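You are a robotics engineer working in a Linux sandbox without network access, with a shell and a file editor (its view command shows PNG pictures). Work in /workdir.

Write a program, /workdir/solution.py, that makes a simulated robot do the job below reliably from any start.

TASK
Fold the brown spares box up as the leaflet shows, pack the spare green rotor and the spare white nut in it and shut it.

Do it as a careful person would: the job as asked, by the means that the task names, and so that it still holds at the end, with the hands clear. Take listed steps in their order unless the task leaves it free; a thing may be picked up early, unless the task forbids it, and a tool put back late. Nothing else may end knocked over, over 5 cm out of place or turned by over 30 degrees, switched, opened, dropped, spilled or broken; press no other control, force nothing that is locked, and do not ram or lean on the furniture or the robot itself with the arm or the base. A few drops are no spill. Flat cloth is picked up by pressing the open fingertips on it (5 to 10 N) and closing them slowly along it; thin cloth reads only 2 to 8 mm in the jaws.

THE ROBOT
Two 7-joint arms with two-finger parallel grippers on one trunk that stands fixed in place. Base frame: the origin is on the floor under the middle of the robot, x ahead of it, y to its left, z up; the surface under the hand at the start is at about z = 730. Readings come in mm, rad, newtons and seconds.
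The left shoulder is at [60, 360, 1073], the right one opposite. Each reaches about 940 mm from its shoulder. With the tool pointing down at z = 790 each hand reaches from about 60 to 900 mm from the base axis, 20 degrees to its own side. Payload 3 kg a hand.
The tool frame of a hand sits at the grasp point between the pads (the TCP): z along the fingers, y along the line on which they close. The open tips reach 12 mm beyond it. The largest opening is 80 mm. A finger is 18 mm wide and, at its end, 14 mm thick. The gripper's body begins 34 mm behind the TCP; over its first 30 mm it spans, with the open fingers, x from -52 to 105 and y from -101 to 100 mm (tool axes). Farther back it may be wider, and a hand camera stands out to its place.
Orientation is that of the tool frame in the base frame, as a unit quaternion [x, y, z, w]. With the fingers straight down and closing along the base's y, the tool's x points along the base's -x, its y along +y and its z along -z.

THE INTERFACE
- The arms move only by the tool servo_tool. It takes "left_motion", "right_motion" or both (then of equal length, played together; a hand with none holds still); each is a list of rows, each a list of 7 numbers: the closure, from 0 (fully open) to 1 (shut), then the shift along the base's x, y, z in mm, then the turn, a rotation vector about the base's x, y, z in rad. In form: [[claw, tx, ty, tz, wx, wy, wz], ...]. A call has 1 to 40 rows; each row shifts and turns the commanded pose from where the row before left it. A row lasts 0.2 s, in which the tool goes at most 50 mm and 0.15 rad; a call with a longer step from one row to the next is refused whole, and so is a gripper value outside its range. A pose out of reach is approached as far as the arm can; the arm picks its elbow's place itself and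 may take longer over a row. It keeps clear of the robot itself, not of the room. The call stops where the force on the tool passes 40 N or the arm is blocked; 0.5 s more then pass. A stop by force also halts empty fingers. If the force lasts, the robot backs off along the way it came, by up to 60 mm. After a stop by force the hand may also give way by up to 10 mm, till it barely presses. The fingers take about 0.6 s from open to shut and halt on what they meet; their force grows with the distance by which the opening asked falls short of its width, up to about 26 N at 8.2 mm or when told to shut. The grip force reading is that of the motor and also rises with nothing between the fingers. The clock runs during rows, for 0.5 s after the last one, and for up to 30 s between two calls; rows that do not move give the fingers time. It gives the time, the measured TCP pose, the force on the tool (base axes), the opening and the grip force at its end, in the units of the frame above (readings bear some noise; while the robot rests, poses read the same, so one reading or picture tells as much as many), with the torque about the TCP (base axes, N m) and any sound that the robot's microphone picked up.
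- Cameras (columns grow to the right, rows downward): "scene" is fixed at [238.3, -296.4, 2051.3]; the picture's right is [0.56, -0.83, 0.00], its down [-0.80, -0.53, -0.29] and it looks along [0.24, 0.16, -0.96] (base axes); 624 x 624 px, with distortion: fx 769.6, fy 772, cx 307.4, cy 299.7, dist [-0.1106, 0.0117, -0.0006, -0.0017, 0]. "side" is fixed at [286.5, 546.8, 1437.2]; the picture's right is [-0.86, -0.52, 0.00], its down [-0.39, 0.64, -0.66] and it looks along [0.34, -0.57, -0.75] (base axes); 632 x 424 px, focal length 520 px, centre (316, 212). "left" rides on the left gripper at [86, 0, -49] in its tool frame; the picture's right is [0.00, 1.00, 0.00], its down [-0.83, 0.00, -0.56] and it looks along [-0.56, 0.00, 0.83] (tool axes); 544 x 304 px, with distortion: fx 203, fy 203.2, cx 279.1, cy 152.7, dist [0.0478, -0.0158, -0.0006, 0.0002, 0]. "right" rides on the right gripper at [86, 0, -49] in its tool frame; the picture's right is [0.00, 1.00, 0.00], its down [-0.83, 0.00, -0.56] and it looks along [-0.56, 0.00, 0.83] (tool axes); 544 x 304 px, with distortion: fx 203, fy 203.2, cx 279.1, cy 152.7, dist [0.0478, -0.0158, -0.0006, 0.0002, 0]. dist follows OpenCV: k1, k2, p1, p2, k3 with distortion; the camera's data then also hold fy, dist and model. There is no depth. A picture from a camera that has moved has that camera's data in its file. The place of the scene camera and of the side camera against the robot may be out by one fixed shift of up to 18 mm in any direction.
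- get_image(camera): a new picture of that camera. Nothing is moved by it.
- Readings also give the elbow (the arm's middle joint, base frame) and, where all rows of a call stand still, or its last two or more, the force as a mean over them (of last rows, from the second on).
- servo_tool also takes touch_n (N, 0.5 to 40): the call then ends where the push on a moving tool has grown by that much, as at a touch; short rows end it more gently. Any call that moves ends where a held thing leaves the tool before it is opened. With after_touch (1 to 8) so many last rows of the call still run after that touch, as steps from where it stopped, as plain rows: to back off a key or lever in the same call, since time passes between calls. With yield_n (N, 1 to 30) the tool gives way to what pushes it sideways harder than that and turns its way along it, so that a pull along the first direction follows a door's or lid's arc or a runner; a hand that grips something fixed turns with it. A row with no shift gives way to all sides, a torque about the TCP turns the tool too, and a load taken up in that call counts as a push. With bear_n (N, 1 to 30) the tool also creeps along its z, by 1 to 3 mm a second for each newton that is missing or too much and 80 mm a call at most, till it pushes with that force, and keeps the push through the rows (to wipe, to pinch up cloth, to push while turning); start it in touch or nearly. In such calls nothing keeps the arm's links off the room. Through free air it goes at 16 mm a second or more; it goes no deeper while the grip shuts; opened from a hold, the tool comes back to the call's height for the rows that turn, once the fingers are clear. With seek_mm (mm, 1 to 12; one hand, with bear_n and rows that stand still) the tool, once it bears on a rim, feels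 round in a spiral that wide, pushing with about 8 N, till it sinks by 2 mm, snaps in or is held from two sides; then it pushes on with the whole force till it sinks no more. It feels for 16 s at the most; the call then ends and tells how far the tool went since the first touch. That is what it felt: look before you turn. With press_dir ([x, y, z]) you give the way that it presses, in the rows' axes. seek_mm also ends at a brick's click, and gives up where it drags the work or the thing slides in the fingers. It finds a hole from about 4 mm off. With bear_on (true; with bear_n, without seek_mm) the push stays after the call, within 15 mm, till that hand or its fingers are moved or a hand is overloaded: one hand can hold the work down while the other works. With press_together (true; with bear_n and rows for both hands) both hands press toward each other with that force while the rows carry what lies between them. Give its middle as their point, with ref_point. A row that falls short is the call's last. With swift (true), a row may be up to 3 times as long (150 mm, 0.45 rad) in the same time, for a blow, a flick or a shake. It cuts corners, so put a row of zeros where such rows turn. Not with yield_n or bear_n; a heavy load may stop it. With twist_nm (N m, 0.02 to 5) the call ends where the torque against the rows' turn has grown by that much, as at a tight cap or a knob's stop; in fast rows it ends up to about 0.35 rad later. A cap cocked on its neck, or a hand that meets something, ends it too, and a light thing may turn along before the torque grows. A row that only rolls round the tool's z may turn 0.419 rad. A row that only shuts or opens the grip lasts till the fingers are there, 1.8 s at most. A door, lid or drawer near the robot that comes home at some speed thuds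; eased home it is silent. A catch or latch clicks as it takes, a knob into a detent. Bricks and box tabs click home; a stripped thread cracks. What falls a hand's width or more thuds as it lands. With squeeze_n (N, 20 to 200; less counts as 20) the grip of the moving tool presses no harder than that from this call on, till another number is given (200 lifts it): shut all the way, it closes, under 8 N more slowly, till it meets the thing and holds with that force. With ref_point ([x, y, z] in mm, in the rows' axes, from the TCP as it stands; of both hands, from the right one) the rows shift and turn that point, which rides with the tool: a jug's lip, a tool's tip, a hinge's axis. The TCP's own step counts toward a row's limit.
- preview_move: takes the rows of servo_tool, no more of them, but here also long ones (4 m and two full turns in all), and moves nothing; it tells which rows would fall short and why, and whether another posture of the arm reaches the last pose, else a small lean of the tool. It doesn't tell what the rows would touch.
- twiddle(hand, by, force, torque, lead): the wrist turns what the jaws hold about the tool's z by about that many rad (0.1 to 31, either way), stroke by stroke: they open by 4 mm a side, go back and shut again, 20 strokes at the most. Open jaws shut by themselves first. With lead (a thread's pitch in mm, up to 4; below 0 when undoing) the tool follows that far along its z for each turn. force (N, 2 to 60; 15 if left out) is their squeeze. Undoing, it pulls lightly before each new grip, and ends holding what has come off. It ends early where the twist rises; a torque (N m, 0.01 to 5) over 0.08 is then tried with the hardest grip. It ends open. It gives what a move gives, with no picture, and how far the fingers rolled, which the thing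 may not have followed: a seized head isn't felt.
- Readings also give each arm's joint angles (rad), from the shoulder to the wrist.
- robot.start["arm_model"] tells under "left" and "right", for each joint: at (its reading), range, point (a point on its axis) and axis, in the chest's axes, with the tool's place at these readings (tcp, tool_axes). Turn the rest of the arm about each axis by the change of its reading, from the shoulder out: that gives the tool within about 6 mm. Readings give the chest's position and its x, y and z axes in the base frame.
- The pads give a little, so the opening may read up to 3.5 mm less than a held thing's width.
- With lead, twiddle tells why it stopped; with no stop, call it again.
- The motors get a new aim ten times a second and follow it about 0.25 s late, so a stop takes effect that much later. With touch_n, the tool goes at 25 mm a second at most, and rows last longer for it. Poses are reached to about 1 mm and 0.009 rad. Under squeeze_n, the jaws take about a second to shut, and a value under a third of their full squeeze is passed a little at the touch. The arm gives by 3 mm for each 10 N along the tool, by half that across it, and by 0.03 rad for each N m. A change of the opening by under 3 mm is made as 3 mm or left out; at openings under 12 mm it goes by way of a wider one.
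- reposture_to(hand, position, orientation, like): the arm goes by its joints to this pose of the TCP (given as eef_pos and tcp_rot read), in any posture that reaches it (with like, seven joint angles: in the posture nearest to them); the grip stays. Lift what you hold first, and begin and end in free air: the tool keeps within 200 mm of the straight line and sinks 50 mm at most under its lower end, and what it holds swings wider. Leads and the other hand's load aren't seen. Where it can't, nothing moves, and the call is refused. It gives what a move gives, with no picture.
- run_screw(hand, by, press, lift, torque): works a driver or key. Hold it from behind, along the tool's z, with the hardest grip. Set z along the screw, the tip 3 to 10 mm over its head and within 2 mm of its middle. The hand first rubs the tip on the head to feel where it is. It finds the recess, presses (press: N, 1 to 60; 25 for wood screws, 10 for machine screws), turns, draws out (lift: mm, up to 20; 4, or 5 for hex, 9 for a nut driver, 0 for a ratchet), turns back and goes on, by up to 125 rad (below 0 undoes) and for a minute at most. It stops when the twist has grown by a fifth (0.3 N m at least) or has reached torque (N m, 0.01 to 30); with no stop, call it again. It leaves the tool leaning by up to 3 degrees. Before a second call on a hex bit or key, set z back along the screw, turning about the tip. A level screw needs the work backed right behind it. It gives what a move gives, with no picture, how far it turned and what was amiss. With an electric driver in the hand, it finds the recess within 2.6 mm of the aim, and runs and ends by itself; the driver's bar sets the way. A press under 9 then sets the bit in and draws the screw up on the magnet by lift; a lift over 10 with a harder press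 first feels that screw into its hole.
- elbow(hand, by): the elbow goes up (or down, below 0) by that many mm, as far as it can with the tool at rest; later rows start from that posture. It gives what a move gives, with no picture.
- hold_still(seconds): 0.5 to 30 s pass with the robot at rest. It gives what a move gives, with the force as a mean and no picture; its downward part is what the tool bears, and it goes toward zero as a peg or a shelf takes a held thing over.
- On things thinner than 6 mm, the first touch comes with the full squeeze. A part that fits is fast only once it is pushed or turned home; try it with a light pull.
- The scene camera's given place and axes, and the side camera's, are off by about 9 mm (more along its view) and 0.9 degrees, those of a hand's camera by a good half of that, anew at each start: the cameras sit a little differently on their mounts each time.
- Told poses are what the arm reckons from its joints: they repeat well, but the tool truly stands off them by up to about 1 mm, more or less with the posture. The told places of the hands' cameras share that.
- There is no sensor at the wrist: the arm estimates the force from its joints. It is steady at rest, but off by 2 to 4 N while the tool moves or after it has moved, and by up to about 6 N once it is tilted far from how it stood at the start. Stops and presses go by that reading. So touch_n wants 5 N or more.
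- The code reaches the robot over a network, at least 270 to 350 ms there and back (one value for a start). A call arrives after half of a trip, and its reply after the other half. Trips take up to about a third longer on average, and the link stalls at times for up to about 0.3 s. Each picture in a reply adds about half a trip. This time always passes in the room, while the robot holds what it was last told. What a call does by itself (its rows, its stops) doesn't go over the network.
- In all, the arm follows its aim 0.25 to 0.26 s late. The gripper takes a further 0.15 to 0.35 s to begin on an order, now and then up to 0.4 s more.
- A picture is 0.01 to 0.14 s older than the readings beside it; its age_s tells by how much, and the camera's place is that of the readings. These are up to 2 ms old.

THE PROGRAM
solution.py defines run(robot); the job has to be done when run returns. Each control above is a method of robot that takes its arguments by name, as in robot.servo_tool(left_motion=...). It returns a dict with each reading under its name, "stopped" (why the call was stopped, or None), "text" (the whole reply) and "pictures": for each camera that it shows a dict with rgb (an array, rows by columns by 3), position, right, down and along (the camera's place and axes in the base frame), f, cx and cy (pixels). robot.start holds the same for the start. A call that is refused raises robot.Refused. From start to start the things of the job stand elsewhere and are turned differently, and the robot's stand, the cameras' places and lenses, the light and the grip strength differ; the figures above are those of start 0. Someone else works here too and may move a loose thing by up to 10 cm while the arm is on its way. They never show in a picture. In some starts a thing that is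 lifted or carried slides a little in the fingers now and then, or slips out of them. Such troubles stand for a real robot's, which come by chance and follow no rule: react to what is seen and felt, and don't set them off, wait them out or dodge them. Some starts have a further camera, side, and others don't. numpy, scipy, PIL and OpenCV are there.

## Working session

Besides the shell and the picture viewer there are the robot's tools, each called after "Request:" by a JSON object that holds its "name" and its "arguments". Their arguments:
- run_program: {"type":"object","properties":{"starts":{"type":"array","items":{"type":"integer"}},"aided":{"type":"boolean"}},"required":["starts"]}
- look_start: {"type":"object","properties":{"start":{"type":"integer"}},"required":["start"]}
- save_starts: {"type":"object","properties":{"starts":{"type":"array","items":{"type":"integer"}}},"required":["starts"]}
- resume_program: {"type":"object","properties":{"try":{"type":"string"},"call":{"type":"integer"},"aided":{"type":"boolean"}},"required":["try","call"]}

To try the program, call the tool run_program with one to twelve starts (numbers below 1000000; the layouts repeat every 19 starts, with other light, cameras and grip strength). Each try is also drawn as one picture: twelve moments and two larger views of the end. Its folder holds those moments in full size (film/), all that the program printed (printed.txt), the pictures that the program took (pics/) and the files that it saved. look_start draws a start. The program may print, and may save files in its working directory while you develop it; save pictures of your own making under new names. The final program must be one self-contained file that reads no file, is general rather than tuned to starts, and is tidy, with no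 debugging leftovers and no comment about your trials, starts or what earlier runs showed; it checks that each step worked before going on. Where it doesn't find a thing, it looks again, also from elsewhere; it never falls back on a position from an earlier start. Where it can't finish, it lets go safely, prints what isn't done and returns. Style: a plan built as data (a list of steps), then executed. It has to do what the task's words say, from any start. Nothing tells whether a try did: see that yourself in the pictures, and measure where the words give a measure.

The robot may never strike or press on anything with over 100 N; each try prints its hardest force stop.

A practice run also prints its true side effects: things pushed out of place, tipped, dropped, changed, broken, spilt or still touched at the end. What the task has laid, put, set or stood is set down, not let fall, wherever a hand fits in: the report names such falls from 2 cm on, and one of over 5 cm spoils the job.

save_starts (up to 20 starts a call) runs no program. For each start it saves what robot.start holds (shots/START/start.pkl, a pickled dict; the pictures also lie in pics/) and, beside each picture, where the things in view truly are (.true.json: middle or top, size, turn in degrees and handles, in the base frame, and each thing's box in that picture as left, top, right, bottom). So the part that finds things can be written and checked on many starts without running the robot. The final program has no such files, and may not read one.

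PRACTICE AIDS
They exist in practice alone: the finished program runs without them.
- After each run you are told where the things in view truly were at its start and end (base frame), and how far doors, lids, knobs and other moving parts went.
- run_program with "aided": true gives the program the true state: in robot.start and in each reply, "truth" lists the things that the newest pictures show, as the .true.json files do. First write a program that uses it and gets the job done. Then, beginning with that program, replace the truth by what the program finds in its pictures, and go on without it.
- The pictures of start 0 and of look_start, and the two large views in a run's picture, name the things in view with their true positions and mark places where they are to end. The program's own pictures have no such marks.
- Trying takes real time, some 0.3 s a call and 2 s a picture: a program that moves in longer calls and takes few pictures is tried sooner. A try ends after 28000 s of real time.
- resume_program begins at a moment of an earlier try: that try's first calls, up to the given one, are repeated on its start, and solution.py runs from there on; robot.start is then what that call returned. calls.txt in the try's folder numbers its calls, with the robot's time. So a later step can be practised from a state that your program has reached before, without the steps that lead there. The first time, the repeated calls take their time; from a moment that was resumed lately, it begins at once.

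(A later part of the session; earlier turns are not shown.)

```bash
cd /workdir; cat src/d_steps.py
```

```text
# ------------------------------------------------------------------------------------- moves about the box

CRUISE = 125
STIFFNESS = 2.6


class Job:
    """The arms, the eyes and what is known about the box; poses are given in the box frame."""

    def __init__(self, robot):
        self.arms = Arms(robot)
        self.eyes = Eyes(self.arms)
        self.box = self.views = None

    def go(self, hand, *poses, **options):
        self.go_both({hand: poses}, **options)

    def go_both(self, paths, **options):
        self.arms.play({hand: [self.box.carry(pose) for pose in poses] for hand, poses in paths.items()}, **options)

    def in_box_frame(self, pose):
        return Pose(self.box.from_base(pose.position), turn('z', -self.box.yaw) * pose.rotation, pose.opening)

    def aim(self, hand):
        return self.in_box_frame(self.arms.aim[hand])

    def felt(self, hand, at=(0, 0)):
        """Where a place on the finger tips is, by the arm's readings."""
        pose = self.in_box_frame(self.arms.pose(hand))
        return pose.position + pose.rotation.apply([*at, TIP])

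    def hover(self, hand, goal, cruise=CRUISE, tuck=0):
        """Go straight up and then across, to above the goal."""
        if self.aim(hand).position[2] < cruise - 1:
            self.go(hand, raised(self.aim(hand), cruise))
        self.arms.fly(hand, self.box.carry(raised(goal, cruise)), tuck)

    def reach(self, hand, goal, cruise=CRUISE, tuck=0):
        self.hover(hand, goal, cruise, tuck)
        self.go(hand, raised(goal, cruise), raised(goal, goal.position[2] + 15), goal)

    def press(self, hand, touching, force, brace=(0, 0)):
        """Aim ever deeper than a pose that about touches, till the hand bears down with this force; tells if it does."""
        idle = self.arms.force(hand)[2]
        inward = self.box.from_base([60, 360 * OUTWARD[hand], TABLE_Z + touching.position[2]]) - touching.position
        give = np.array([*np.multiply(brace, 0.25), -1]) + 0.3 * inward / np.linalg.norm(inward)
        depth, missing = 0.0, force
        while missing > 4 and depth < 16:
            depth += min(missing / STIFFNESS, 10)
            self.go(hand, touching._replace(position=touching.position + depth * give), step=3.5)
            missing = force - (self.arms.force(hand)[2] - idle)
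        return missing < force / 2

    def bear_down(self, hand, point, rotation, opening=80.0, at=(0, 0), force=24.0, brace=(0, 0)):
        """Press the finger tips on the card and leave them there, braced against the push that is to come."""
        borne = self.press(hand, tip(point, rotation, opening, at), force, brace)
        if not borne or abs(self.felt(hand, at)[2] - point[2]) > 6:
            raise Trouble('the card is not where the hand was to hold it')

    def pin(self, hand, point, rotation, opening=80.0, at=(0, 0), tuck=0, **push):
        self.reach(hand, tip(np.add(point, (0, 0, 8)), rotation, opening, at), tuck=tuck)
        self.bear_down(hand, point, rotation, opening, at, **push)

    def take_wall(self, hand, grip, wide):
        self.reach(hand, grip._replace(opening=wide))
        self.go(hand, *pause(grip))
        if not self.arms.holds(hand):
            raise Trouble('the fingers missed the wall')

    def leave_wall(self, hand, grip, wide):
        loose = grip._replace(opening=wide)
        self.go(hand, *pause(loose), raised(loose, 80), step=15)

    def lift_off(self, cruise):
        """Lift both hands and part them or, if one arm is in the other's way, take each by itself up and outward."""
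        def above(hand, out, ahead=0):
            pose = raised(self.aim(hand), cruise)
            return pose._replace(position=pose.position + (ahead, out * OUTWARD[hand], 0))
        for hand in HANDS:
            if self.arms.holds(hand) and self.aim(hand).opening < 20:
                with suppress(Trouble):
                    self.go(hand, self.aim(hand)._replace(opening=min(self.arms.opening(hand) + 14, 80)))
        try:
            self.go_both({'left': [above('left', 0), above('left', 80)], 'right': pause(above('right', 0), 2)})
        except Trouble:
            for hand in 2 * HANDS:
                with suppress(Trouble):
                    self.go(hand, above(hand, 25, ahead=40 * (self.arms.aim[hand].position[0] < 420)))

    def stand_back(self, cruise=CRUISE):
        """Lift both hands off and take them to where their cameras see the whole box."""
        self.lift_off(cruise)
        views = {hand: tip((max(0, nearest - self.box.x), v, 180), own(hand), 80)
                 for hand, nearest, v in (('left', 510, 300), ('right', 400, -140))}
        for hand in sorted(HANDS, key=lambda h: -OUTWARD[h] * (views[h].position - self.aim(h).position)[1]):
            self.hover(hand, views[hand], cruise)
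        self.go_both({hand: pause(views[hand], 2) for hand in HANDS})

    def pictures_from(self, places, shift):
        for hand, (x, y, z, yaw) in places.items():
            self.arms.fly(hand, Pose(np.array([x + shift[0], y + shift[1], z], float), tool(yaw), 80))
        return {hand: self.arms.picture(hand) for hand in HANDS}

    def survey(self):
        """Find the blank, from other places again if need be."""
        for shift in SURVEY_SHIFTS:
            self.box = self.eyes.calibrate([self.pictures_from(places, shift) for places in SURVEY], Box(530, 2 * shift[1], 0))
            if self.box:
                return
        raise Trouble('the flat blank is nowhere to be seen')

    def look(self, expected):
        """Stand back and fit the box to what the hands see; if that fails, look from higher up."""
        for _ in range(2):
            with suppress(Trouble):
                self.stand_back()
                break
        views = [self.eyes.view(hand) for hand in HANDS]
        for shift in (*SURVEY_SHIFTS, None):
            box = fit_box(views, self.box, expected)
            if fit_quality(views, box) > GOOD_FIT:
                self.box, self.views = box, views
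                return
            if shift:
                views = [self.eyes.view(*shot) for shot in self.pictures_from(SURVEY[1], shift).items()]
        raise Trouble('the box is nowhere to be seen')

    def find(self, spare):
        """Look for a spare from high up and then from close by, from one place after another."""
        def seen_from(place, middle, reach):
            self.arms.fly('right', Pose(np.array(place, float), picking(place), 80))
            return spot(self.eyes.view('right'), spare.likeness, (*middle[:2], TABLE_Z + spare.seen_at), reach)
        for place in SEARCH:
            seen = seen_from(place, (520, -130), (260, 420))
            for dx, dy, z in CLOSE_UPS if seen is not None else ():
                closer = seen_from((seen[0] + dx, seen[1] + dy, TABLE_Z + z), seen, (110, 110))
                if closer is not None:
                    if np.linalg.norm(closer - seen) < 25:
                        return closer
                    seen = closer
        raise Trouble(f'the {spare.name} is nowhere to be seen')

    def packed(self, spare):
        seen = spot(self.views[1], spare.likeness, self.box.origin + (0, 0, spare.seen_at), (110, 110))
        return seen is not None and np.all(abs(self.box.from_base(seen)[:2]) < 82)


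SURVEY = [{'left': (470, 230, 950, 0), 'right': (500, -100, 950, 0)},
          {'left': (520, 320, 960, -90), 'right': (520, -150, 950, 90)}]
SURVEY_SHIFTS = ((0, 0), (50, 60), (30, -60))
SEARCH = ((510, -200, 960), (500, -380, 950), (440, -140, 930), (600, -60, 950))
CLOSE_UPS = ((0, 0, 140), (-40, 0, 160), (0, 40, 150), (20, 20, 120))


def raised(pose, z):
    return pose._replace(position=np.array([*pose.position[:2], max(pose.position[2], z)]))


def pause(pose, rows=4):
    return [pose] * rows


class Edge:
    """The free edge of a panel, worked by a shut hand; places are (distance out from the crease, height)."""

    def __init__(self, job, hand, crease, outward, length, rotation):
        self.job, self.hand, self.length, self.rotation = job, hand, length, rotation
        self.crease, self.outward = np.array(crease, float), np.array(outward, float)
        self.floor, self.lowest = 0.0, 6.0

    def pose(self, out, z):
        return tip((*(self.crease + out * self.outward), z), self.rotation, at=nose(self.rotation, -self.outward))

    def felt(self):
        place = self.job.felt(self.hand, nose(self.rotation, -self.outward))
        return (place[:2] - self.crease) @ self.outward, place[2]

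    def go(self, *places, **options):
        self.job.go(self.hand, *[self.pose(*place) for place in places], **options)

    def engage(self):
        """Feel the card's height, skim the table up to the edge and press on it."""
        length = self.length
        self.job.reach(self.hand, self.pose(length - 22, 9))
        self.go((length - 22, 0.5), step=3)
        skim = self.felt()[1] - CARD + 0.7
        self.floor = skim + 1.2
        self.go((length - 22, 9), (length + 6, 9), (length + 6, self.floor), step=10)
        for _ in range(3):
            error = self.felt()[1] - skim
            if abs(error) < 0.25:
                break
            self.floor -= error
            self.go((length + 6, self.floor))
        for push in (3, 5, 7, 9):
            self.go((length - push, self.floor + 0.3), step=3)
            if self.felt()[0] > length - push + 1.7:
                break
        return self.felt()[0] - length

    def pry(self, top=40):
        """Lift the flat panel by the friction on its edge, so that it stays a little raised."""
        self.crease = self.crease + self.outward * self.engage()
        length, self.lowest = self.length, self.floor + 0.8
        arc = [(length - 3.6 - 2.5 * sin(a)) * np.array([cos(a), sin(a)]) for a in np.linspace(0, top, 8)]
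        self.go(*[(out, self.floor + z) for out, z in arc], step=10)
        self.go((length + 10, length * sin(top)), step=20)

    def lift(self, angle):
        """End up outside a panel that is raised, if it isn't yet."""
        if angle < 22:
            self.pry()
        else:
            self.job.reach(self.hand, self.pose(self.length + 10, 30))

    def sweep(self, stop, dig, last_step=10):
        """Get behind the raised panel, push it over to this angle and let it come back."""
        length, lowest, reach = self.length, self.lowest, self.length - 7

        def place(a):
            if a <= 85:
                return length * cos(a) + 1.5 * sin(a) - 3.5, max(lowest, length * sin(a) - 5.5)
            return reach * cos(a) - sin(a), 1.5 + reach * sin(a) - 1.5 * cos(a) - dig * max(0, -cos(a))
        self.go((length + 10, 30), (length + 8, lowest + 6), step=20)
        self.go((length + 6, lowest), (length, lowest), *map(place, np.arange(10, stop - 45, 10)), step=10)
        self.go(*map(place, np.linspace(stop - 46, stop, 5)[1:]), step=last_step)
        self.go(*map(place, np.arange(stop, 88, -15)), (15, length - 3), (15, length + 30), step=14)


# ---------------------------------------------------------------------------------------------- the steps

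def near_side_hands(box):
    """The hand that reaches the near side without crossing the other arm, and the other one."""
    return HANDS if box.yaw < 8 else HANDS[::-1]


def slide(job, home):
    """Take the box by a wall that stands and move it to where it lies square and has room."""
    if job.box.angles['front wall'] > 75:
        hand, grip, wide = 'right', tip((0, -85.5, 32), tool(180)), 34
    else:
        hand = near_side_hands(job.box)[0]
        grip, wide = tip((-96.5, 20 * OUTWARD[hand], 26), own(hand)), 60
    job.take_wall(hand, grip, wide)
    way = [Box(*place) for place in between([(box.x, box.y, box.yaw) for box in (job.box, home)], 6)]
    job.arms.play({hand: [box.carry(grip) for box in way]}, step=15, swing=0.06)
    job.box = home
    job.leave_wall(hand, grip, wide)


def fold_side(job, s):
    """The holder's palm must stay clear of the side that is swept over and of the one that already stands."""
    if s == NEAR:
        worker, holder = near_side_hands(job.box)
        job.pin(holder, (55, 28 * OUTWARD[holder], CARD), own(holder, 16), at=(TIP_HALF_WIDTH, 0), brace=(s, 0))
    else:
        worker = 'right'
        job.pin('left', (-76, 30, CARD), tool(), brace=(s, 0))
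    edge = Edge(job, worker, (96.5 * s, (20 if s == NEAR else 45) * OUTWARD[worker]), (s, 0), 48.5, own(worker, 12))
    edge.lift(job.box.angles[f'{END[s]} side'])
    edge.crease[1] = 45 * OUTWARD[worker]
    edge.sweep(176, dig=2, last_step=0.9)


EAR_SWING = [(128, 82, 34), (126, 120, 33), (110, 138, 31), (89, 143, 30), (70, 130, 30), (62, 113, 32), (61, 99, 36),
             (58, 88, 38), (54, 73, 38), (58, 55, 35), (68, 50, 35), (77, 50, 35)]
EAR_RELEASE = [(68, 50, 35), (58, 55, 35), (52, 73, 35), (55, 99, 35), (58, 125, 35), (60, 132, 90)]


def turn_ears(job, where, enough=80):
    """Push each ear right round, so that it comes back to square; the fingers rise to keep its tip off the crease."""
    (worker, holder), toward = (HANDS, 1) if where == 'back' else (HANDS[::-1], -1)
    if job.box.angles['front wall'] > 75:
        job.pin(holder, (0, -86, 51), own(holder, 10), force=15)
    else:
        job.pin(holder, (0, -toward * 124, CARD), own(holder), 60, force=17)
    for s in (NEAR, FAR):
        if job.box.angles[f'{END[s]} {where} ear'] < enough:
            swing, release = ([tip((s * u, toward * v, z), own(worker)) for u, v, z in way] for way in (EAR_SWING, EAR_RELEASE))
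            job.reach(worker, swing[0])
            job.go(worker, *swing[1:], step=12, restarts=0)
            job.go(worker, *release, step=15)


ROLL_U = 50


def astride(v, z, opening=44, face='inner', lean=0):
    """The jaws across the front wall; the place is that of a face of the finger on the lid's side, or of the other one."""
    side = np.sign(nose(tool(180), (0, 1))[1])
    offset = {'outer': opening / 2 + FINGER, 'inner': opening / 2, 'other': -opening / 2}[face]
    return tip((ROLL_U, v, z), tool(180, lean), opening, (0, side * offset))


def behind(wall, top, inner, below=5, back=0, opening=44):
    """The back of a finger on the inner wall, so far below its edge."""
    steep = wall + top + inner < 90
    place = front_chain(wall, top, inner, 49.5) - (0, below) if steep else front_chain(wall, top, inner, 49.5 - below)
    return astride(*(place + 2 * np.array([cos(wall), -sin(wall)]) - (back, 0)), opening, 'outer')


def lift_inner_wall(job):
    """Raise the flat strip by the friction on its edge, get a finger under it and bend it up; tells the folds it keeps."""
    edge = Edge(job, 'right', (0, -89), (0, -1), 105, tool(180))
    found = edge.engage() + 105
    edge.go(*[(found - push, edge.floor + z) for push, z in ((5.5, 0), (5.5, 6), (5.5, 13), (6.5, 26), (12, 42), (19, 54))],
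            step=10)
    edge.go((111, 54), (111, 8), step=15)
    start = astride(-200, 3, face='outer')
    job.go('right', start._replace(opening=0), *pause(start), step=15)
    job.go('right', *[astride(v, z, face='outer') for v, z in ((-189, edge.floor + 0.6), (-188, 9), (-186, 19))], step=6)
    job.go('right', *[behind(*folds) for folds in ((15, 12, 10), (21, 19, 14), (26, 32, 14), (24, 48, 14))], step=10)
    return 6, 22


def crease_front_wall(job, wall, top):
    """Push the inner wall upright, take it by its edge and lead the front wall up; tells the folds they keep."""
    v, z = front_chain(wall, top, 0, 49.5)
    way = [(v, max(z - 12, 12))] + [place for place in ((-176, 40), (-160, 53), (-137, 60)) if place[0] > v + 8]
    job.reach('right', astride(v - 16, way[0][1], 60, 'other'))
    job.go('right', *[astride(*place, 60, 'other') for place in way], step=10)
    job.go('right', *[astride(*way[-1], opening, 'other') for opening in (50, 40, 30, 20, 12)])
    arc = [astride(-90 - 48 * cos(a), 60 + 48 * (sin(a) - sin(20)) + 4 * (a > 20), 0) for a in range(20, 71, 10)]
    job.go('right', *pause(arc[0]), *arc, step=4, squeeze_n=20)
    job.go('right', *pause(arc[-1]._replace(opening=44)))
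    return 28, 27


def push_front_wall_over(job, wall, top):
    """Push the wall up against the sides and the inner wall over, and walk that finger out to its edge."""
    rise = between([(wall, top, 0, 14), (90, min(top + 10, 78), 8, 16)], 4)
    over = between([rise[-1], (90, 79, 12, 7)], 3)
    job.reach('right', behind(wall, top, 0, 14, back=25, opening=64))
    job.go('right', *[behind(*place, opening=64) for place in ((wall, top, 0, 14), *rise, *over)], step=8)
    job.go('right', astride(-47, 44, 62), astride(-43, 36, 57), step=4)


def gather_front_wall(job):
    """Stand a wall that is creased all through up again, and come down on the inner wall."""
    job.reach('right', astride(-142, 24, 80, 'other', lean=30))
    job.go('right', astride(-115, 27, 80, 'other', lean=30), astride(-93, 42, 80, 'other', lean=30), step=8)
    job.go('right', *[astride(-93, 42, opening, 'other', lean=30) for opening in (70, 60, 52, 52)])
    job.go('right', astride(-95, 34, 51, 'other'), step=6)


def lock_front_wall(job):
    """A pinch brings the tabs to their slots, one finger keeps them there, and the palm pushes them in till they click."""
    pinched, loose = (tip((ROLL_U, -85.5, 8), tool(180), opening) for opening in (0, 22))
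    job.go('right', astride(-46, 29, 50), astride(-50, 22, 42), step=4, restarts=4)
    job.go('right', *[astride(*place) for place in ((-53, 15, 39), (-56, 10, 36), (-61, 6, 30), (-68, 6.5, 22), (-75, 7.5, 13))],
           step=3, restarts=4)
    for squeeze in (2.6, 3.5, 1.8):
        job.go('right', *pause(pinched))
        if not job.arms.holds('right'):
            raise Trouble('the fingers missed the wall')
        outside = job.felt('right')[1] - job.arms.opening('right') / 2
        job.press('right', pinched, 27)
        bearing = job.aim('right')._replace(opening=loose.opening)
        job.go('right', *[raised(bearing, bearing.position[2] + rise) for rise in (1, 1.2, 1.4, 1.6)])
        against = astride(outside + 3 * CARD - squeeze, 8, loose.opening)
        job.go('right', loose, against, step=3)
        job.press('right', against, 32)
        job.go('right', against, loose, step=5)
        if job.arms.clicks:
            job.press('right', loose._replace(position=loose.position - (0, 0, 2)), 36)
            return job.go('right', loose, step=5)


def roll_front_wall(job):
    """Roll the front wall over the ears, from however far it is creased by now."""
    job.pin('left', (-17, 120, CARD), tool(), force=23, brace=(0, -1))
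    wall, top = job.box.angles['front wall'], job.box.angles['wall top'] + job.box.angles['inner wall']
    if wall + top < 22:
        wall, top = lift_inner_wall(job)
    if wall < 20:
        wall, top = crease_front_wall(job, wall, top)
    try:
        if wall > 38 and top > 72:
            gather_front_wall(job)
        else:
            push_front_wall_over(job, wall, top)
        lock_front_wall(job)
    finally:
        wide = job.aim('right')._replace(opening=78)
        job.go('right', *pause(wide), raised(wide, CRUISE), step=20)


def rolled(angle, opening=0.0):
    """The left hand on the front wall, with the tray rolled up by this angle about the back wall's crease."""
    grip, crease, roll = tip((0, -85.5, 32), tool(), opening), np.array([0, 89, CARD / 2]), turn('x', -angle)
    return Pose(crease + (0, 0, sin(angle)) + roll.apply(grip.position - crease), roll * grip.rotation, opening)


def fold_back_wall(job):
    """Roll the tray up by its front wall, so that the table folds the back wall against the sides, and lower it again."""
    def roll_to(angle):
        now = -job.aim('left').rotation.as_euler('yxz', degrees=True)[1]
        job.go('left', *map(rolled, np.linspace(now, angle, 2 + int(abs(angle - now) / 4))[1:]), step=16, squeeze_n=20)

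    job.arms.fly('right', Pose(np.array(SEARCH[1], float), picking(SEARCH[1]), 80))
    job.take_wall('left', rolled(0), 34)
    idle = job.arms.force('left')
    try:
        roll_to(26)
        free = np.linalg.norm(job.arms.force('left') - idle) < 10
        if free:
            roll_to(87)
    finally:
        roll_to(0)
        job.leave_wall('left', rolled(0), 34)
    if not free:
        job.look({'back wall': 0})
        turn_ears(job, 'back', enough=180)
        raise Trouble('a back ear was in the way')


def pin_lid(job, u, brace):
    """Press the lid, which the creased back wall holds up, down along its arc and pin it."""
    hold = dict(rotation=own('right', 18), opening=70, at=(TIP_HALF_WIDTH, 0))
    way = [tip((u, *lid_chain(wall, 0, 33, -CARD / 2)), **hold) for wall in np.linspace(job.box.angles['back wall'] + 8, 6, 5)]
    job.reach('right', way[0])
    job.go('right', *way, step=10)
    job.bear_down('right', (u, 170, CARD), brace=brace, **hold)


def fold_wing(job, s):
    pin_lid(job, -15 * s, (s, 0))
    edge = Edge(job, 'left', (92 * s, 268), (s, 0), 41, own('left', 12))
    edge.lift(job.box.angles[f'{END[s]} wing'])
    edge.sweep(172, dig=4)


def fold_flap(job):
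    """The flap is left short of square: its spring against the front wall is what keeps the lid shut."""
    pin_lid(job, 0, (0, 1))
    edge = Edge(job, 'left', (0, 305.6), (0, 1), 40.4, tool())
    edge.lift(job.box.angles['flap'])
    edge.rotation, edge.lowest = own('left', 12), 6
    edge.sweep(128, dig=2)


Spare = namedtuple('Spare', 'name likeness seen_at width height grip place')
ROTOR = Spare('rotor', rotor_likeness, 26, 32, 24, 11, (-27, 0))
NUT = Spare('nut', nut_likeness, 15, 28, 18, 11, (56, 0))


def picking(place):
    """The hand's turn over the tray: the farther to the right, the more its short side is that way."""
    return tool(np.interp(place[1], (-440, -250), (-90, -20)))


def pack(job, spare):
    """Feel for the spare's top, take it by its sides and set it down in the box."""
    seen = job.find(spare)
    hand, found, wide = 'right', job.box.from_base(seen), spare.width + 22

    def pose(z, opening=0.0):
        return tip((*found[:2], z), turn('z', -job.box.yaw) * picking(seen), opening)

    def inside(z):
        return tip((*spare.place, z), tool(-20))
    job.reach(hand, pose(spare.height + 18))
    if not job.arms.touch(hand, 22):
        raise Trouble(f'the {spare.name} is not where it was seen')
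    top = job.felt(hand)[2]
    job.go(hand, pose(top + 8), pose(top + 8, wide), pose(top - spare.grip, wide), step=8)
    job.go(hand, *pause(pose(top - spare.grip), 3), squeeze_n=20)
    if abs(job.arms.opening(hand) - spare.width) > 10:
        raise Trouble(f'the fingers missed the {spare.name}')
    down = CARD + spare.height - spare.grip
    try:
        job.go(hand, pose(down + 62), inside(down + 62), inside(down + 12), step=20, squeeze_n=20)
    finally:
        if job.arms.holds(hand):
            job.arms.touch(hand, 78)
    loose = job.aim(hand)._replace(opening=spare.width + 10)
    job.go(hand, loose, raised(loose, 80), step=15)


def on_lid(wall, lid, along=115, off=CARD / 2):
    """The shut left hand on the lid's outer face."""
    rotation = own('left', np.interp(wall + lid, (115, 150), (40, 18)))
    corner = TIP_HALF_WIDTH * abs(rotation.apply([1, 0, 0]) @ (0, sin(wall + lid), -cos(wall + lid)))
    return tip((30, *lid_chain(wall, lid, along, off + corner)), rotation)


def push_lid_over(job, wall, lid):
    """Push from behind till the back wall stands; a lid that is creased already has to be pushed near its hinge."""
    if lid < 20:
        job.pin('right', (-15, -86, 51), own('right', 25), 60, at=(TIP_HALF_WIDTH, 0), force=20, tuck=30)
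        way = [(35, 20, 145), (50, 25, 138), (65, 30, 130), (80, 33, 125), (88, 35, 125)]
        way = [(wall, lid, 150)] + [place for place in way if sum(place[:2]) > min(wall + lid + 10, 120)]
    else:
        job.reach('right', tip((-15, -96, 42), own('right', 30), 60, at=(-TIP_HALF_WIDTH, 0)), tuck=30)
        way = [(wall, lid, 22), (90, lid + 8, 20), (92, 50, 30), (92, 52, 60), (92, 53, 115)]
    job.go('left', tip((0, 340, 200), own('left', 20)), on_lid(wall, lid, way[0][2] + 45, 30), on_lid(*way[0], 22))
    job.go('left', *[on_lid(*place) for place in between(way, 3)], step=14)
    return way[-1][1]


def tuck_flap_in(job, lid):
    """The left hand lowers the lid while the right one lets go of the box and turns the flap in."""
    def tucker(v, z):
        return tip((-15, v, z), own('right', 25), 60, at=(-TIP_HALF_WIDTH, 0))
    held = job.aim('right')
    job.go('right', raised(held, held.position[2] + 18), tucker(-130, 76), step=10)
    job.go('left', *[on_lid(90, a) for a in (41, 45, 51, 55, 61, 65, 68, 72) if a > lid], step=10, restarts=0)
    job.go('right', tucker(-74, 74), step=8)
    job.go_both({'left': [on_lid(90, 76), on_lid(90, 80)], 'right': [tucker(-74, 65), tucker(-77, 62)]}, step=5)
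    job.go('right', tucker(-108, 70), tucker(-115, 90), step=10)


def shut_lid(job):
    wall, lid = job.box.angles['back wall'], job.box.angles['lid']
    if wall + lid < 166:
        tuck_flap_in(job, push_lid_over(job, wall, lid))
    else:
        job.reach('left', on_lid(90, 74))
    job.go('left', *[on_lid(90, a) for a in (84, 87, 90, 92)], step=5)
    job.go('left', raised(job.aim('left'), 90), step=5)
```

```bash
cd /workdir; cat src/e_plan.py src/dev.py src/x_dev.py src/t.py; diff my/src_5/e_plan.py src/e_plan.py
```

```text
# ----------------------------------------------------------------------------------------------- the plan

Step = namedtuple('Step', 'name action room folds check', defaults=(None, {}, lambda job: True))
Fold = namedtuple('Fold', 'least usual most')

BLANK = (-138, 150, -191, 346)
SIDE_ROOM = room(428, BLANK, (150, 243, -150, 10))
FRONT_ROOM = room(440, BLANK, (150, 180, -225, -30), (-12, 12, -230, -191), (38, 62, -272, -191))
TRAY_AND_LID = (-125, 135, -95, 380)
BACK_ROOM = room(470, BLANK, (135, 180, 30, 225))
FAR_WING_ROOM = room(490, TRAY_AND_LID, (135, 245, 216, 375))
NEAR_WING_ROOM = room(522, TRAY_AND_LID)
LID_ROOM = room(490, TRAY_AND_LID)

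RAISED, SPLAYED, SQUARE, TUCKABLE = Fold(80, 90, 110), Fold(-70, -38, 30), Fold(78, 90, 105), Fold(52, 68, 125)
HIDDEN = Fold(45, 90, 125)
SPRUNG_BACK = {'back wall': Fold(12, 29, 125), 'lid': Fold(-15, -4, 125)}

PLAN = [
    Step('stand the near side up', partial(fold_side, s=NEAR), None,
         {'near side': RAISED, 'near front ear': SPLAYED, 'near back ear': SPLAYED}),
    Step('stand the far side up', partial(fold_side, s=FAR), SIDE_ROOM,
         {'far side': RAISED, 'far front ear': SPLAYED, 'far back ear': SPLAYED}),
    Step('turn the back ears in', partial(turn_ears, where='back'), BACK_ROOM,
         {'near back ear': SQUARE, 'far back ear': SQUARE}),
    Step('turn the front ears in', partial(turn_ears, where='front'), FRONT_ROOM,
         {'near front ear': SQUARE, 'far front ear': SQUARE}),
    Step('roll the front wall over the ears', roll_front_wall, FRONT_ROOM,
         {'front wall': SQUARE, 'wall top': HIDDEN, 'inner wall': HIDDEN, 'near side': SQUARE, 'far side': SQUARE,
          'near front ear': HIDDEN, 'far front ear': HIDDEN}, check=lambda job: job.arms.clicks > 0),
    Step('fold the back wall', fold_back_wall, FAR_WING_ROOM, SPRUNG_BACK),
    Step('bend the far wing up', partial(fold_wing, s=FAR), FAR_WING_ROOM, {**SPRUNG_BACK, 'far wing': SQUARE}),
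    Step('bend the near wing up', partial(fold_wing, s=NEAR), NEAR_WING_ROOM, {**SPRUNG_BACK, 'near wing': SQUARE}),
    Step('bend the flap up', fold_flap, LID_ROOM, {**SPRUNG_BACK, 'flap': TUCKABLE}),
    Step('pack the rotor', partial(pack, spare=ROTOR), check=lambda job: job.packed(ROTOR)),
    Step('pack the nut', partial(pack, spare=NUT), check=lambda job: job.packed(NUT)),
    Step('shut the lid', shut_lid, None, {'back wall': Fold(80, 89, 100), 'lid': Fold(82, 92, 105)},
         check=lambda job: job.box.angles['back wall'] + job.box.angles['lid'] > 174),
]
TRIES = 5


def make_room(job, steps):
    """Slide the box if it lies askew or the first of these steps would be cramped; the later ones have a say."""
    def cost(home):
        first, *later = (max(job.eyes.crowding(needed, home), -12) for needed in rooms)
        return first + sum(6 if lack > -3 else 0.1 * lack for lack in later) + 0.01 * np.hypot(home.x - 510, home.y - 20)
    rooms = list({id(step.room): step.room for step in steps if step.room}.values())
    home = min((Box(x, y, 0, job.box.angles) for x in range(420, 615, 5) for y in range(-35, 125, 5)), key=cost)
    bearable = max(0, job.eyes.crowding(rooms[0], home) + 6)
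    for _ in range(3):
        if abs(job.box.yaw) < 6 and job.eyes.crowding(rooms[0], job.box) <= bearable:
            return
        slide(job, home)
        job.look({})


def done(job, step):
    return all(fold.least <= job.box.angles[name] <= fold.most for name, fold in step.folds.items()) and step.check(job)


def carry_out(job, steps):
    """Do the first of these steps, and again if the pictures don't show it done."""
    step = steps[0]
    for _ in range(TRIES):
        try:
            if step.room:
                make_room(job, steps)
            step.action(job)
        except Trouble as trouble:
            print(f'While trying to {step.name}: {trouble}')
        job.look({name: fold.usual for name, fold in step.folds.items()})
        if done(job, step):
            return
    raise Trouble(f'could not {step.name}')


def run(robot):
    job, steps = Job(robot), list(PLAN)
    try:
        job.survey()
        while steps:
            carry_out(job, steps)
            steps.pop(0)
        print('The box is folded, packed and shut.')
    except Trouble as trouble:
        if job.box:
            with suppress(Trouble):
                job.lift_off(CRUISE)
        print(f'Stopped: {trouble}. Not done: {"; ".join(step.name for step in steps)}.')
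# ---- development harness (never part of the final program)
import sys, pickle, traceback
sys.path.insert(0,'/workdir')
import kin, card
SH={'near side':'LS','far side':'RS','near front ear':'LF','far front ear':'RF','near back ear':'LB','far back ear':'RB','front wall':'FW','wall top':'WT','inner wall':'IW','back wall':'BW','lid':'LID','near wing':'LW','far wing':'RW','flap':'FL'}
TN={n:'brown spares box '+n.replace('near','left').replace('far','right').replace(' wing',' lid wing').replace('flap','lid flap') for n in SH}
def I(v): return ','.join(str(int(round(x))) for x in v)
def log(*a):
    with open('log.txt','a') as f: f.write(' '.join(map(str,a))+'\n')
class Dev:
    truth={}; F={}; told={}; job=None; n=0; pics=[]
    arms={h:kin.Arm(pickle.load(open('/workdir/shots/0/start.pkl','rb')),h) for h in HANDS}
def note(r):
    for t in r.get('truth') or []: Dev.truth[t['name']]=t
def true_box():
    b=Dev.truth.get('brown spares box')
    if not b: return None
    yaw=[b['yaw']]
    for n,o in (('near side',90),('far side',-90),('front wall',180),('back wall',0)):
        if TN[n] in Dev.truth:
            a=Dev.truth[TN[n]]['axis']; y=(np.degrees(np.arctan2(a[1],a[0]))-o+180)%360-180
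            if abs(y-b['yaw'])<0.9: yaw.append(y)
    return Box(*b['centre'][:2],float(np.mean(yaw)),{n:Dev.truth[TN[n]]['now'] for n in SH if TN[n] in Dev.truth})
class Spy:
    def __init__(s,robot):
        s.r=robot; s.start={**{k:v for k,v in pickle.load(open('/workdir/shots/0/start.pkl','rb')).items() if k in('arm_model','chest position')},**robot.start}; s.Refused=getattr(robot,'Refused',Exception); note(robot.start)
    def get_image(s,camera):
        r=s.r.get_image(camera=camera); note(r); return r
    def elbow(s,**k):
        r=s.r.elbow(**k); note(r); log('  elbow',k,I(r[k['hand']+'_elbow'])); return r
    def hold_still(s,**k):
        r=s.r.hold_still(**k); note(r); return r
    def reposture_to(s,**k):
        r=s.r.reposture_to(**k); note(r); log('  reposture'); return r
    def servo_tool(s,**k):
        r=s.r.servo_tool(**k); note(r); job=Dev.job
        box=job.box or Box(0,0,0); o=''
        where=[f for f in traceback.extract_stack()[:-1] if f.name not in('go','go_both','play','servo','recover','<listcomp>')][-1]
        for h in HANDS:
            if h+'_motion' not in k:
                F=turn('z',-box.yaw).apply(r[h+'_force'])
                if np.linalg.norm(F-Dev.F.get(h,0))>4: o+=f' ({h[0]} F {I(F)})'; Dev.F[h]=F
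                continue
            Dev.F[h]=turn('z',-box.yaw).apply(r[h+'_force'])
            aim=job.arms.aim[h].position+np.sum(np.array(k[h+'_motion'])[:,1:4],0); p=np.array(r[h+'_eef_pos']); Z=turn('z',-box.yaw); w=r[h+'_gripper_width']
            o+=f" {h[0].upper()} {I(box.from_base(p))} e {I(Z.apply(p-aim))} F {I(Z.apply(r[h+'_force']))}"+(f" w{w:.1f}" if 0.3<w<79 else '')
        extra=[l.replace(' (the readings are from after the stop); the commanded pose is now the measured one','').replace('out of reach, approached as far as the arm can','OOR')[:110] for l in r['text'].split('\n') if not l.startswith(('t:','left_','right_','chest ','left joints allow','stops so far','hardest press','right joints allow'))]
        t=true_box(); a=''
        if t:
            for n,v in t.angles.items():
                if abs(v-Dev.told.get(n,0))>=1.5: Dev.told[n]=v; a+=f' {SH[n]}={v:.0f}'
            d=box.from_base(t.origin)[:2]; b=Dev.truth['brown spares box']; st=f" box={I(d)} y{t.yaw-box.yaw:.0f}"+(f" t{b['tilt']}" if b['tilt'] else '')
            if job.box and (np.abs(d).max()>1.6 or abs(t.yaw-box.yaw)>0.9 or b['tilt']): a+=st
            for h in HANDS:
                c=card.clearance({SH[n]:v for n,v in t.angles.items()},t.from_base(r[h+'_eef_pos']),(turn('z',-t.yaw)*Rotation.from_quat(r[h+'_tcp_rot'])).as_matrix(),r[h+'_gripper_width'],0)
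                a+=''.join(f" {h[0].upper()}:{n}{v:.0f}" for n,v in c.items() if not n.startswith(('tip','fing')))
        g,n=kin.arm_gap(Dev.arms,{h:r[h+'_joint angles'] for h in HANDS})
        if g<28: a+=f' GAP {n}{g:.0f}'
        for h in HANDS:
            if r[h+'_elbow'][1]<-425: a+=f" ELBOW{r[h+'_elbow'][1]:.0f}"
        log(f"[{r['t']:.0f}] {where.name}",o,*extra,'|'+a)
        with open('data.pkl','ab') as f: pickle.dump(({k:v for k,v in r.items() if k not in('pictures','text')},{h+'':job.arms.aim[h].position for h in HANDS},where.name),f)
        return r
def keep(pics,tag,box=None,**more):
    Dev.n+=1; t=true_box()
    pickle.dump(dict(**more,pics=pics,tag=tag,truth=dict(Dev.truth),true=t and (t.x,t.y,t.yaw,t.angles),guess=box and (box.x,box.y,box.yaw,box.angles)),open(f'look{Dev.n:02d}.pkl','wb'))

# ---- dev hooks
_run=run; _init=Job.__init__; _cal=Eyes.calibrate; _fit=fit_box; _carry=carry_out; _spot=spot; _slide=slide
def _i(s,robot): _init(s,robot); Dev.job=s
Job.__init__=_i
def errs(b,names=()):
    t=true_box()
    if b is None: return 'NONE'
    o=f'at {b.x:.0f},{b.y:.0f} y{b.yaw:.1f}'
    if t: o+=f' err {b.x-t.x:.1f},{b.y-t.y:.1f},{b.yaw-t.yaw:.1f}'
    return o+''.join(f' {SH[n]}={b.angles[n]:.0f}'+(f'({t.angles[n]:.0f})' if t else '') for n in names)
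def _c(s,rounds,guess):
    b=_cal(s,rounds,guess); keep([p[h] for p in rounds for h in HANDS],'survey'); log('>> survey',errs(b))
    pickle.dump((s.mounts,s.colours,s.depths),open('eyes.pkl','wb')); return b
Eyes.calibrate=_c
def fit_box(views,box,expected):
    b=_fit(views,box,expected); keep([v.picture for v in views],Dev.tag,box,expected=expected,fit=(b.x,b.y,b.yaw,b.angles))
    log('>>',errs(b,expected),f'q{fit_quality(views,b):.2f} clicks {Dev.job.arms.clicks}'); return b
def spot(view,likeness,middle,reach):
    p=_spot(view,likeness,middle,reach); n='rotor' if likeness is rotor_likeness else 'nut'
    t=Dev.truth.get({'rotor':'spare green rotor','nut':'spare white nut'}[n]); keep([view.picture],'spot '+n,Dev.job.box,middle=middle,reach=reach,found=p)
    log('>> spot',n,None if p is None else I(p[:2]),I(t['centre']) if t else ''); return p
def slide(job,home):
    log(f'== slide to {home.x},{home.y}',[round(float(job.eyes.crowding(r,home))) for r in (SIDE_ROOM,FRONT_ROOM,BACK_ROOM,FAR_WING_ROOM,NEAR_WING_ROOM)]); _slide(job,home)
def carry_out(job,steps):
    Dev.tag=steps[0].name; log('==',Dev.tag); _carry(job,steps)
def print(*a): log('!!',*a); sys.stdout.write(' '.join(map(str,a))+'\n')
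def resumed(robot,tr):
    import glob
    job=Job(Spy(robot)); Dev.tag='resume'
    job.eyes.mounts,job.eyes.colours,job.eyes.depths=pickle.load(open(glob.glob(f'/workdir/runs/{tr}*/eyes.pkl')[0],'rb'))
    pickle.dump((job.eyes.mounts,job.eyes.colours,job.eyes.depths),open('eyes.pkl','wb'))
    for c in ('scene','left','right'): job.arms.picture(c)
    job.box=true_box(); return job
def play(job,first,last=None):
    steps=PLAN[first:]
    try:
        for k in range(len(PLAN[first:last])): carry_out(job,steps[k:])
    except Trouble as t: print('END',t)
def run(robot): _run(Spy(robot))
def run(robot):
    job=resumed(robot,'114_start44')
    job.look({'back wall':29,'lid':0}); wall, lid = job.box.angles['back wall'], job.box.angles['lid']
    log('== ajar')
    tuck_flap_in(job,push_lid_over(job,wall,lid))
    job.look({'back wall':89,'lid':92}); log('done?',done(job,PLAN[11]))
    global TRIES; TRIES=1
    play(job,11)
16a17
> SPRUNG_BACK = {'back wall': Fold(12, 29, 125), 'lid': Fold(-15, -4, 125)}
30,34c31,34
<     Step('bend the far wing up', partial(fold_wing, s=FAR), FAR_WING_ROOM, {'far wing': SQUARE}),
<     Step('bend the near wing up', partial(fold_wing, s=NEAR), NEAR_WING_ROOM, {'near wing': SQUARE}),
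<     Step('bend the flap up', fold_flap, LID_ROOM, {'flap': TUCKABLE}),
<     Step('raise the back wall', raise_back_wall, LID_ROOM,
<          {'back wall': Fold(12, 29, 125), 'lid': Fold(-15, 0, 125)}),
---
>     Step('fold the back wall', fold_back_wall, FAR_WING_ROOM, SPRUNG_BACK),
>     Step('bend the far wing up', partial(fold_wing, s=FAR), FAR_WING_ROOM, {**SPRUNG_BACK, 'far wing': SQUARE}),
>     Step('bend the near wing up', partial(fold_wing, s=NEAR), NEAR_WING_ROOM, {**SPRUNG_BACK, 'near wing': SQUARE}),
>     Step('bend the flap up', fold_flap, LID_ROOM, {**SPRUNG_BACK, 'flap': TUCKABLE}),
```

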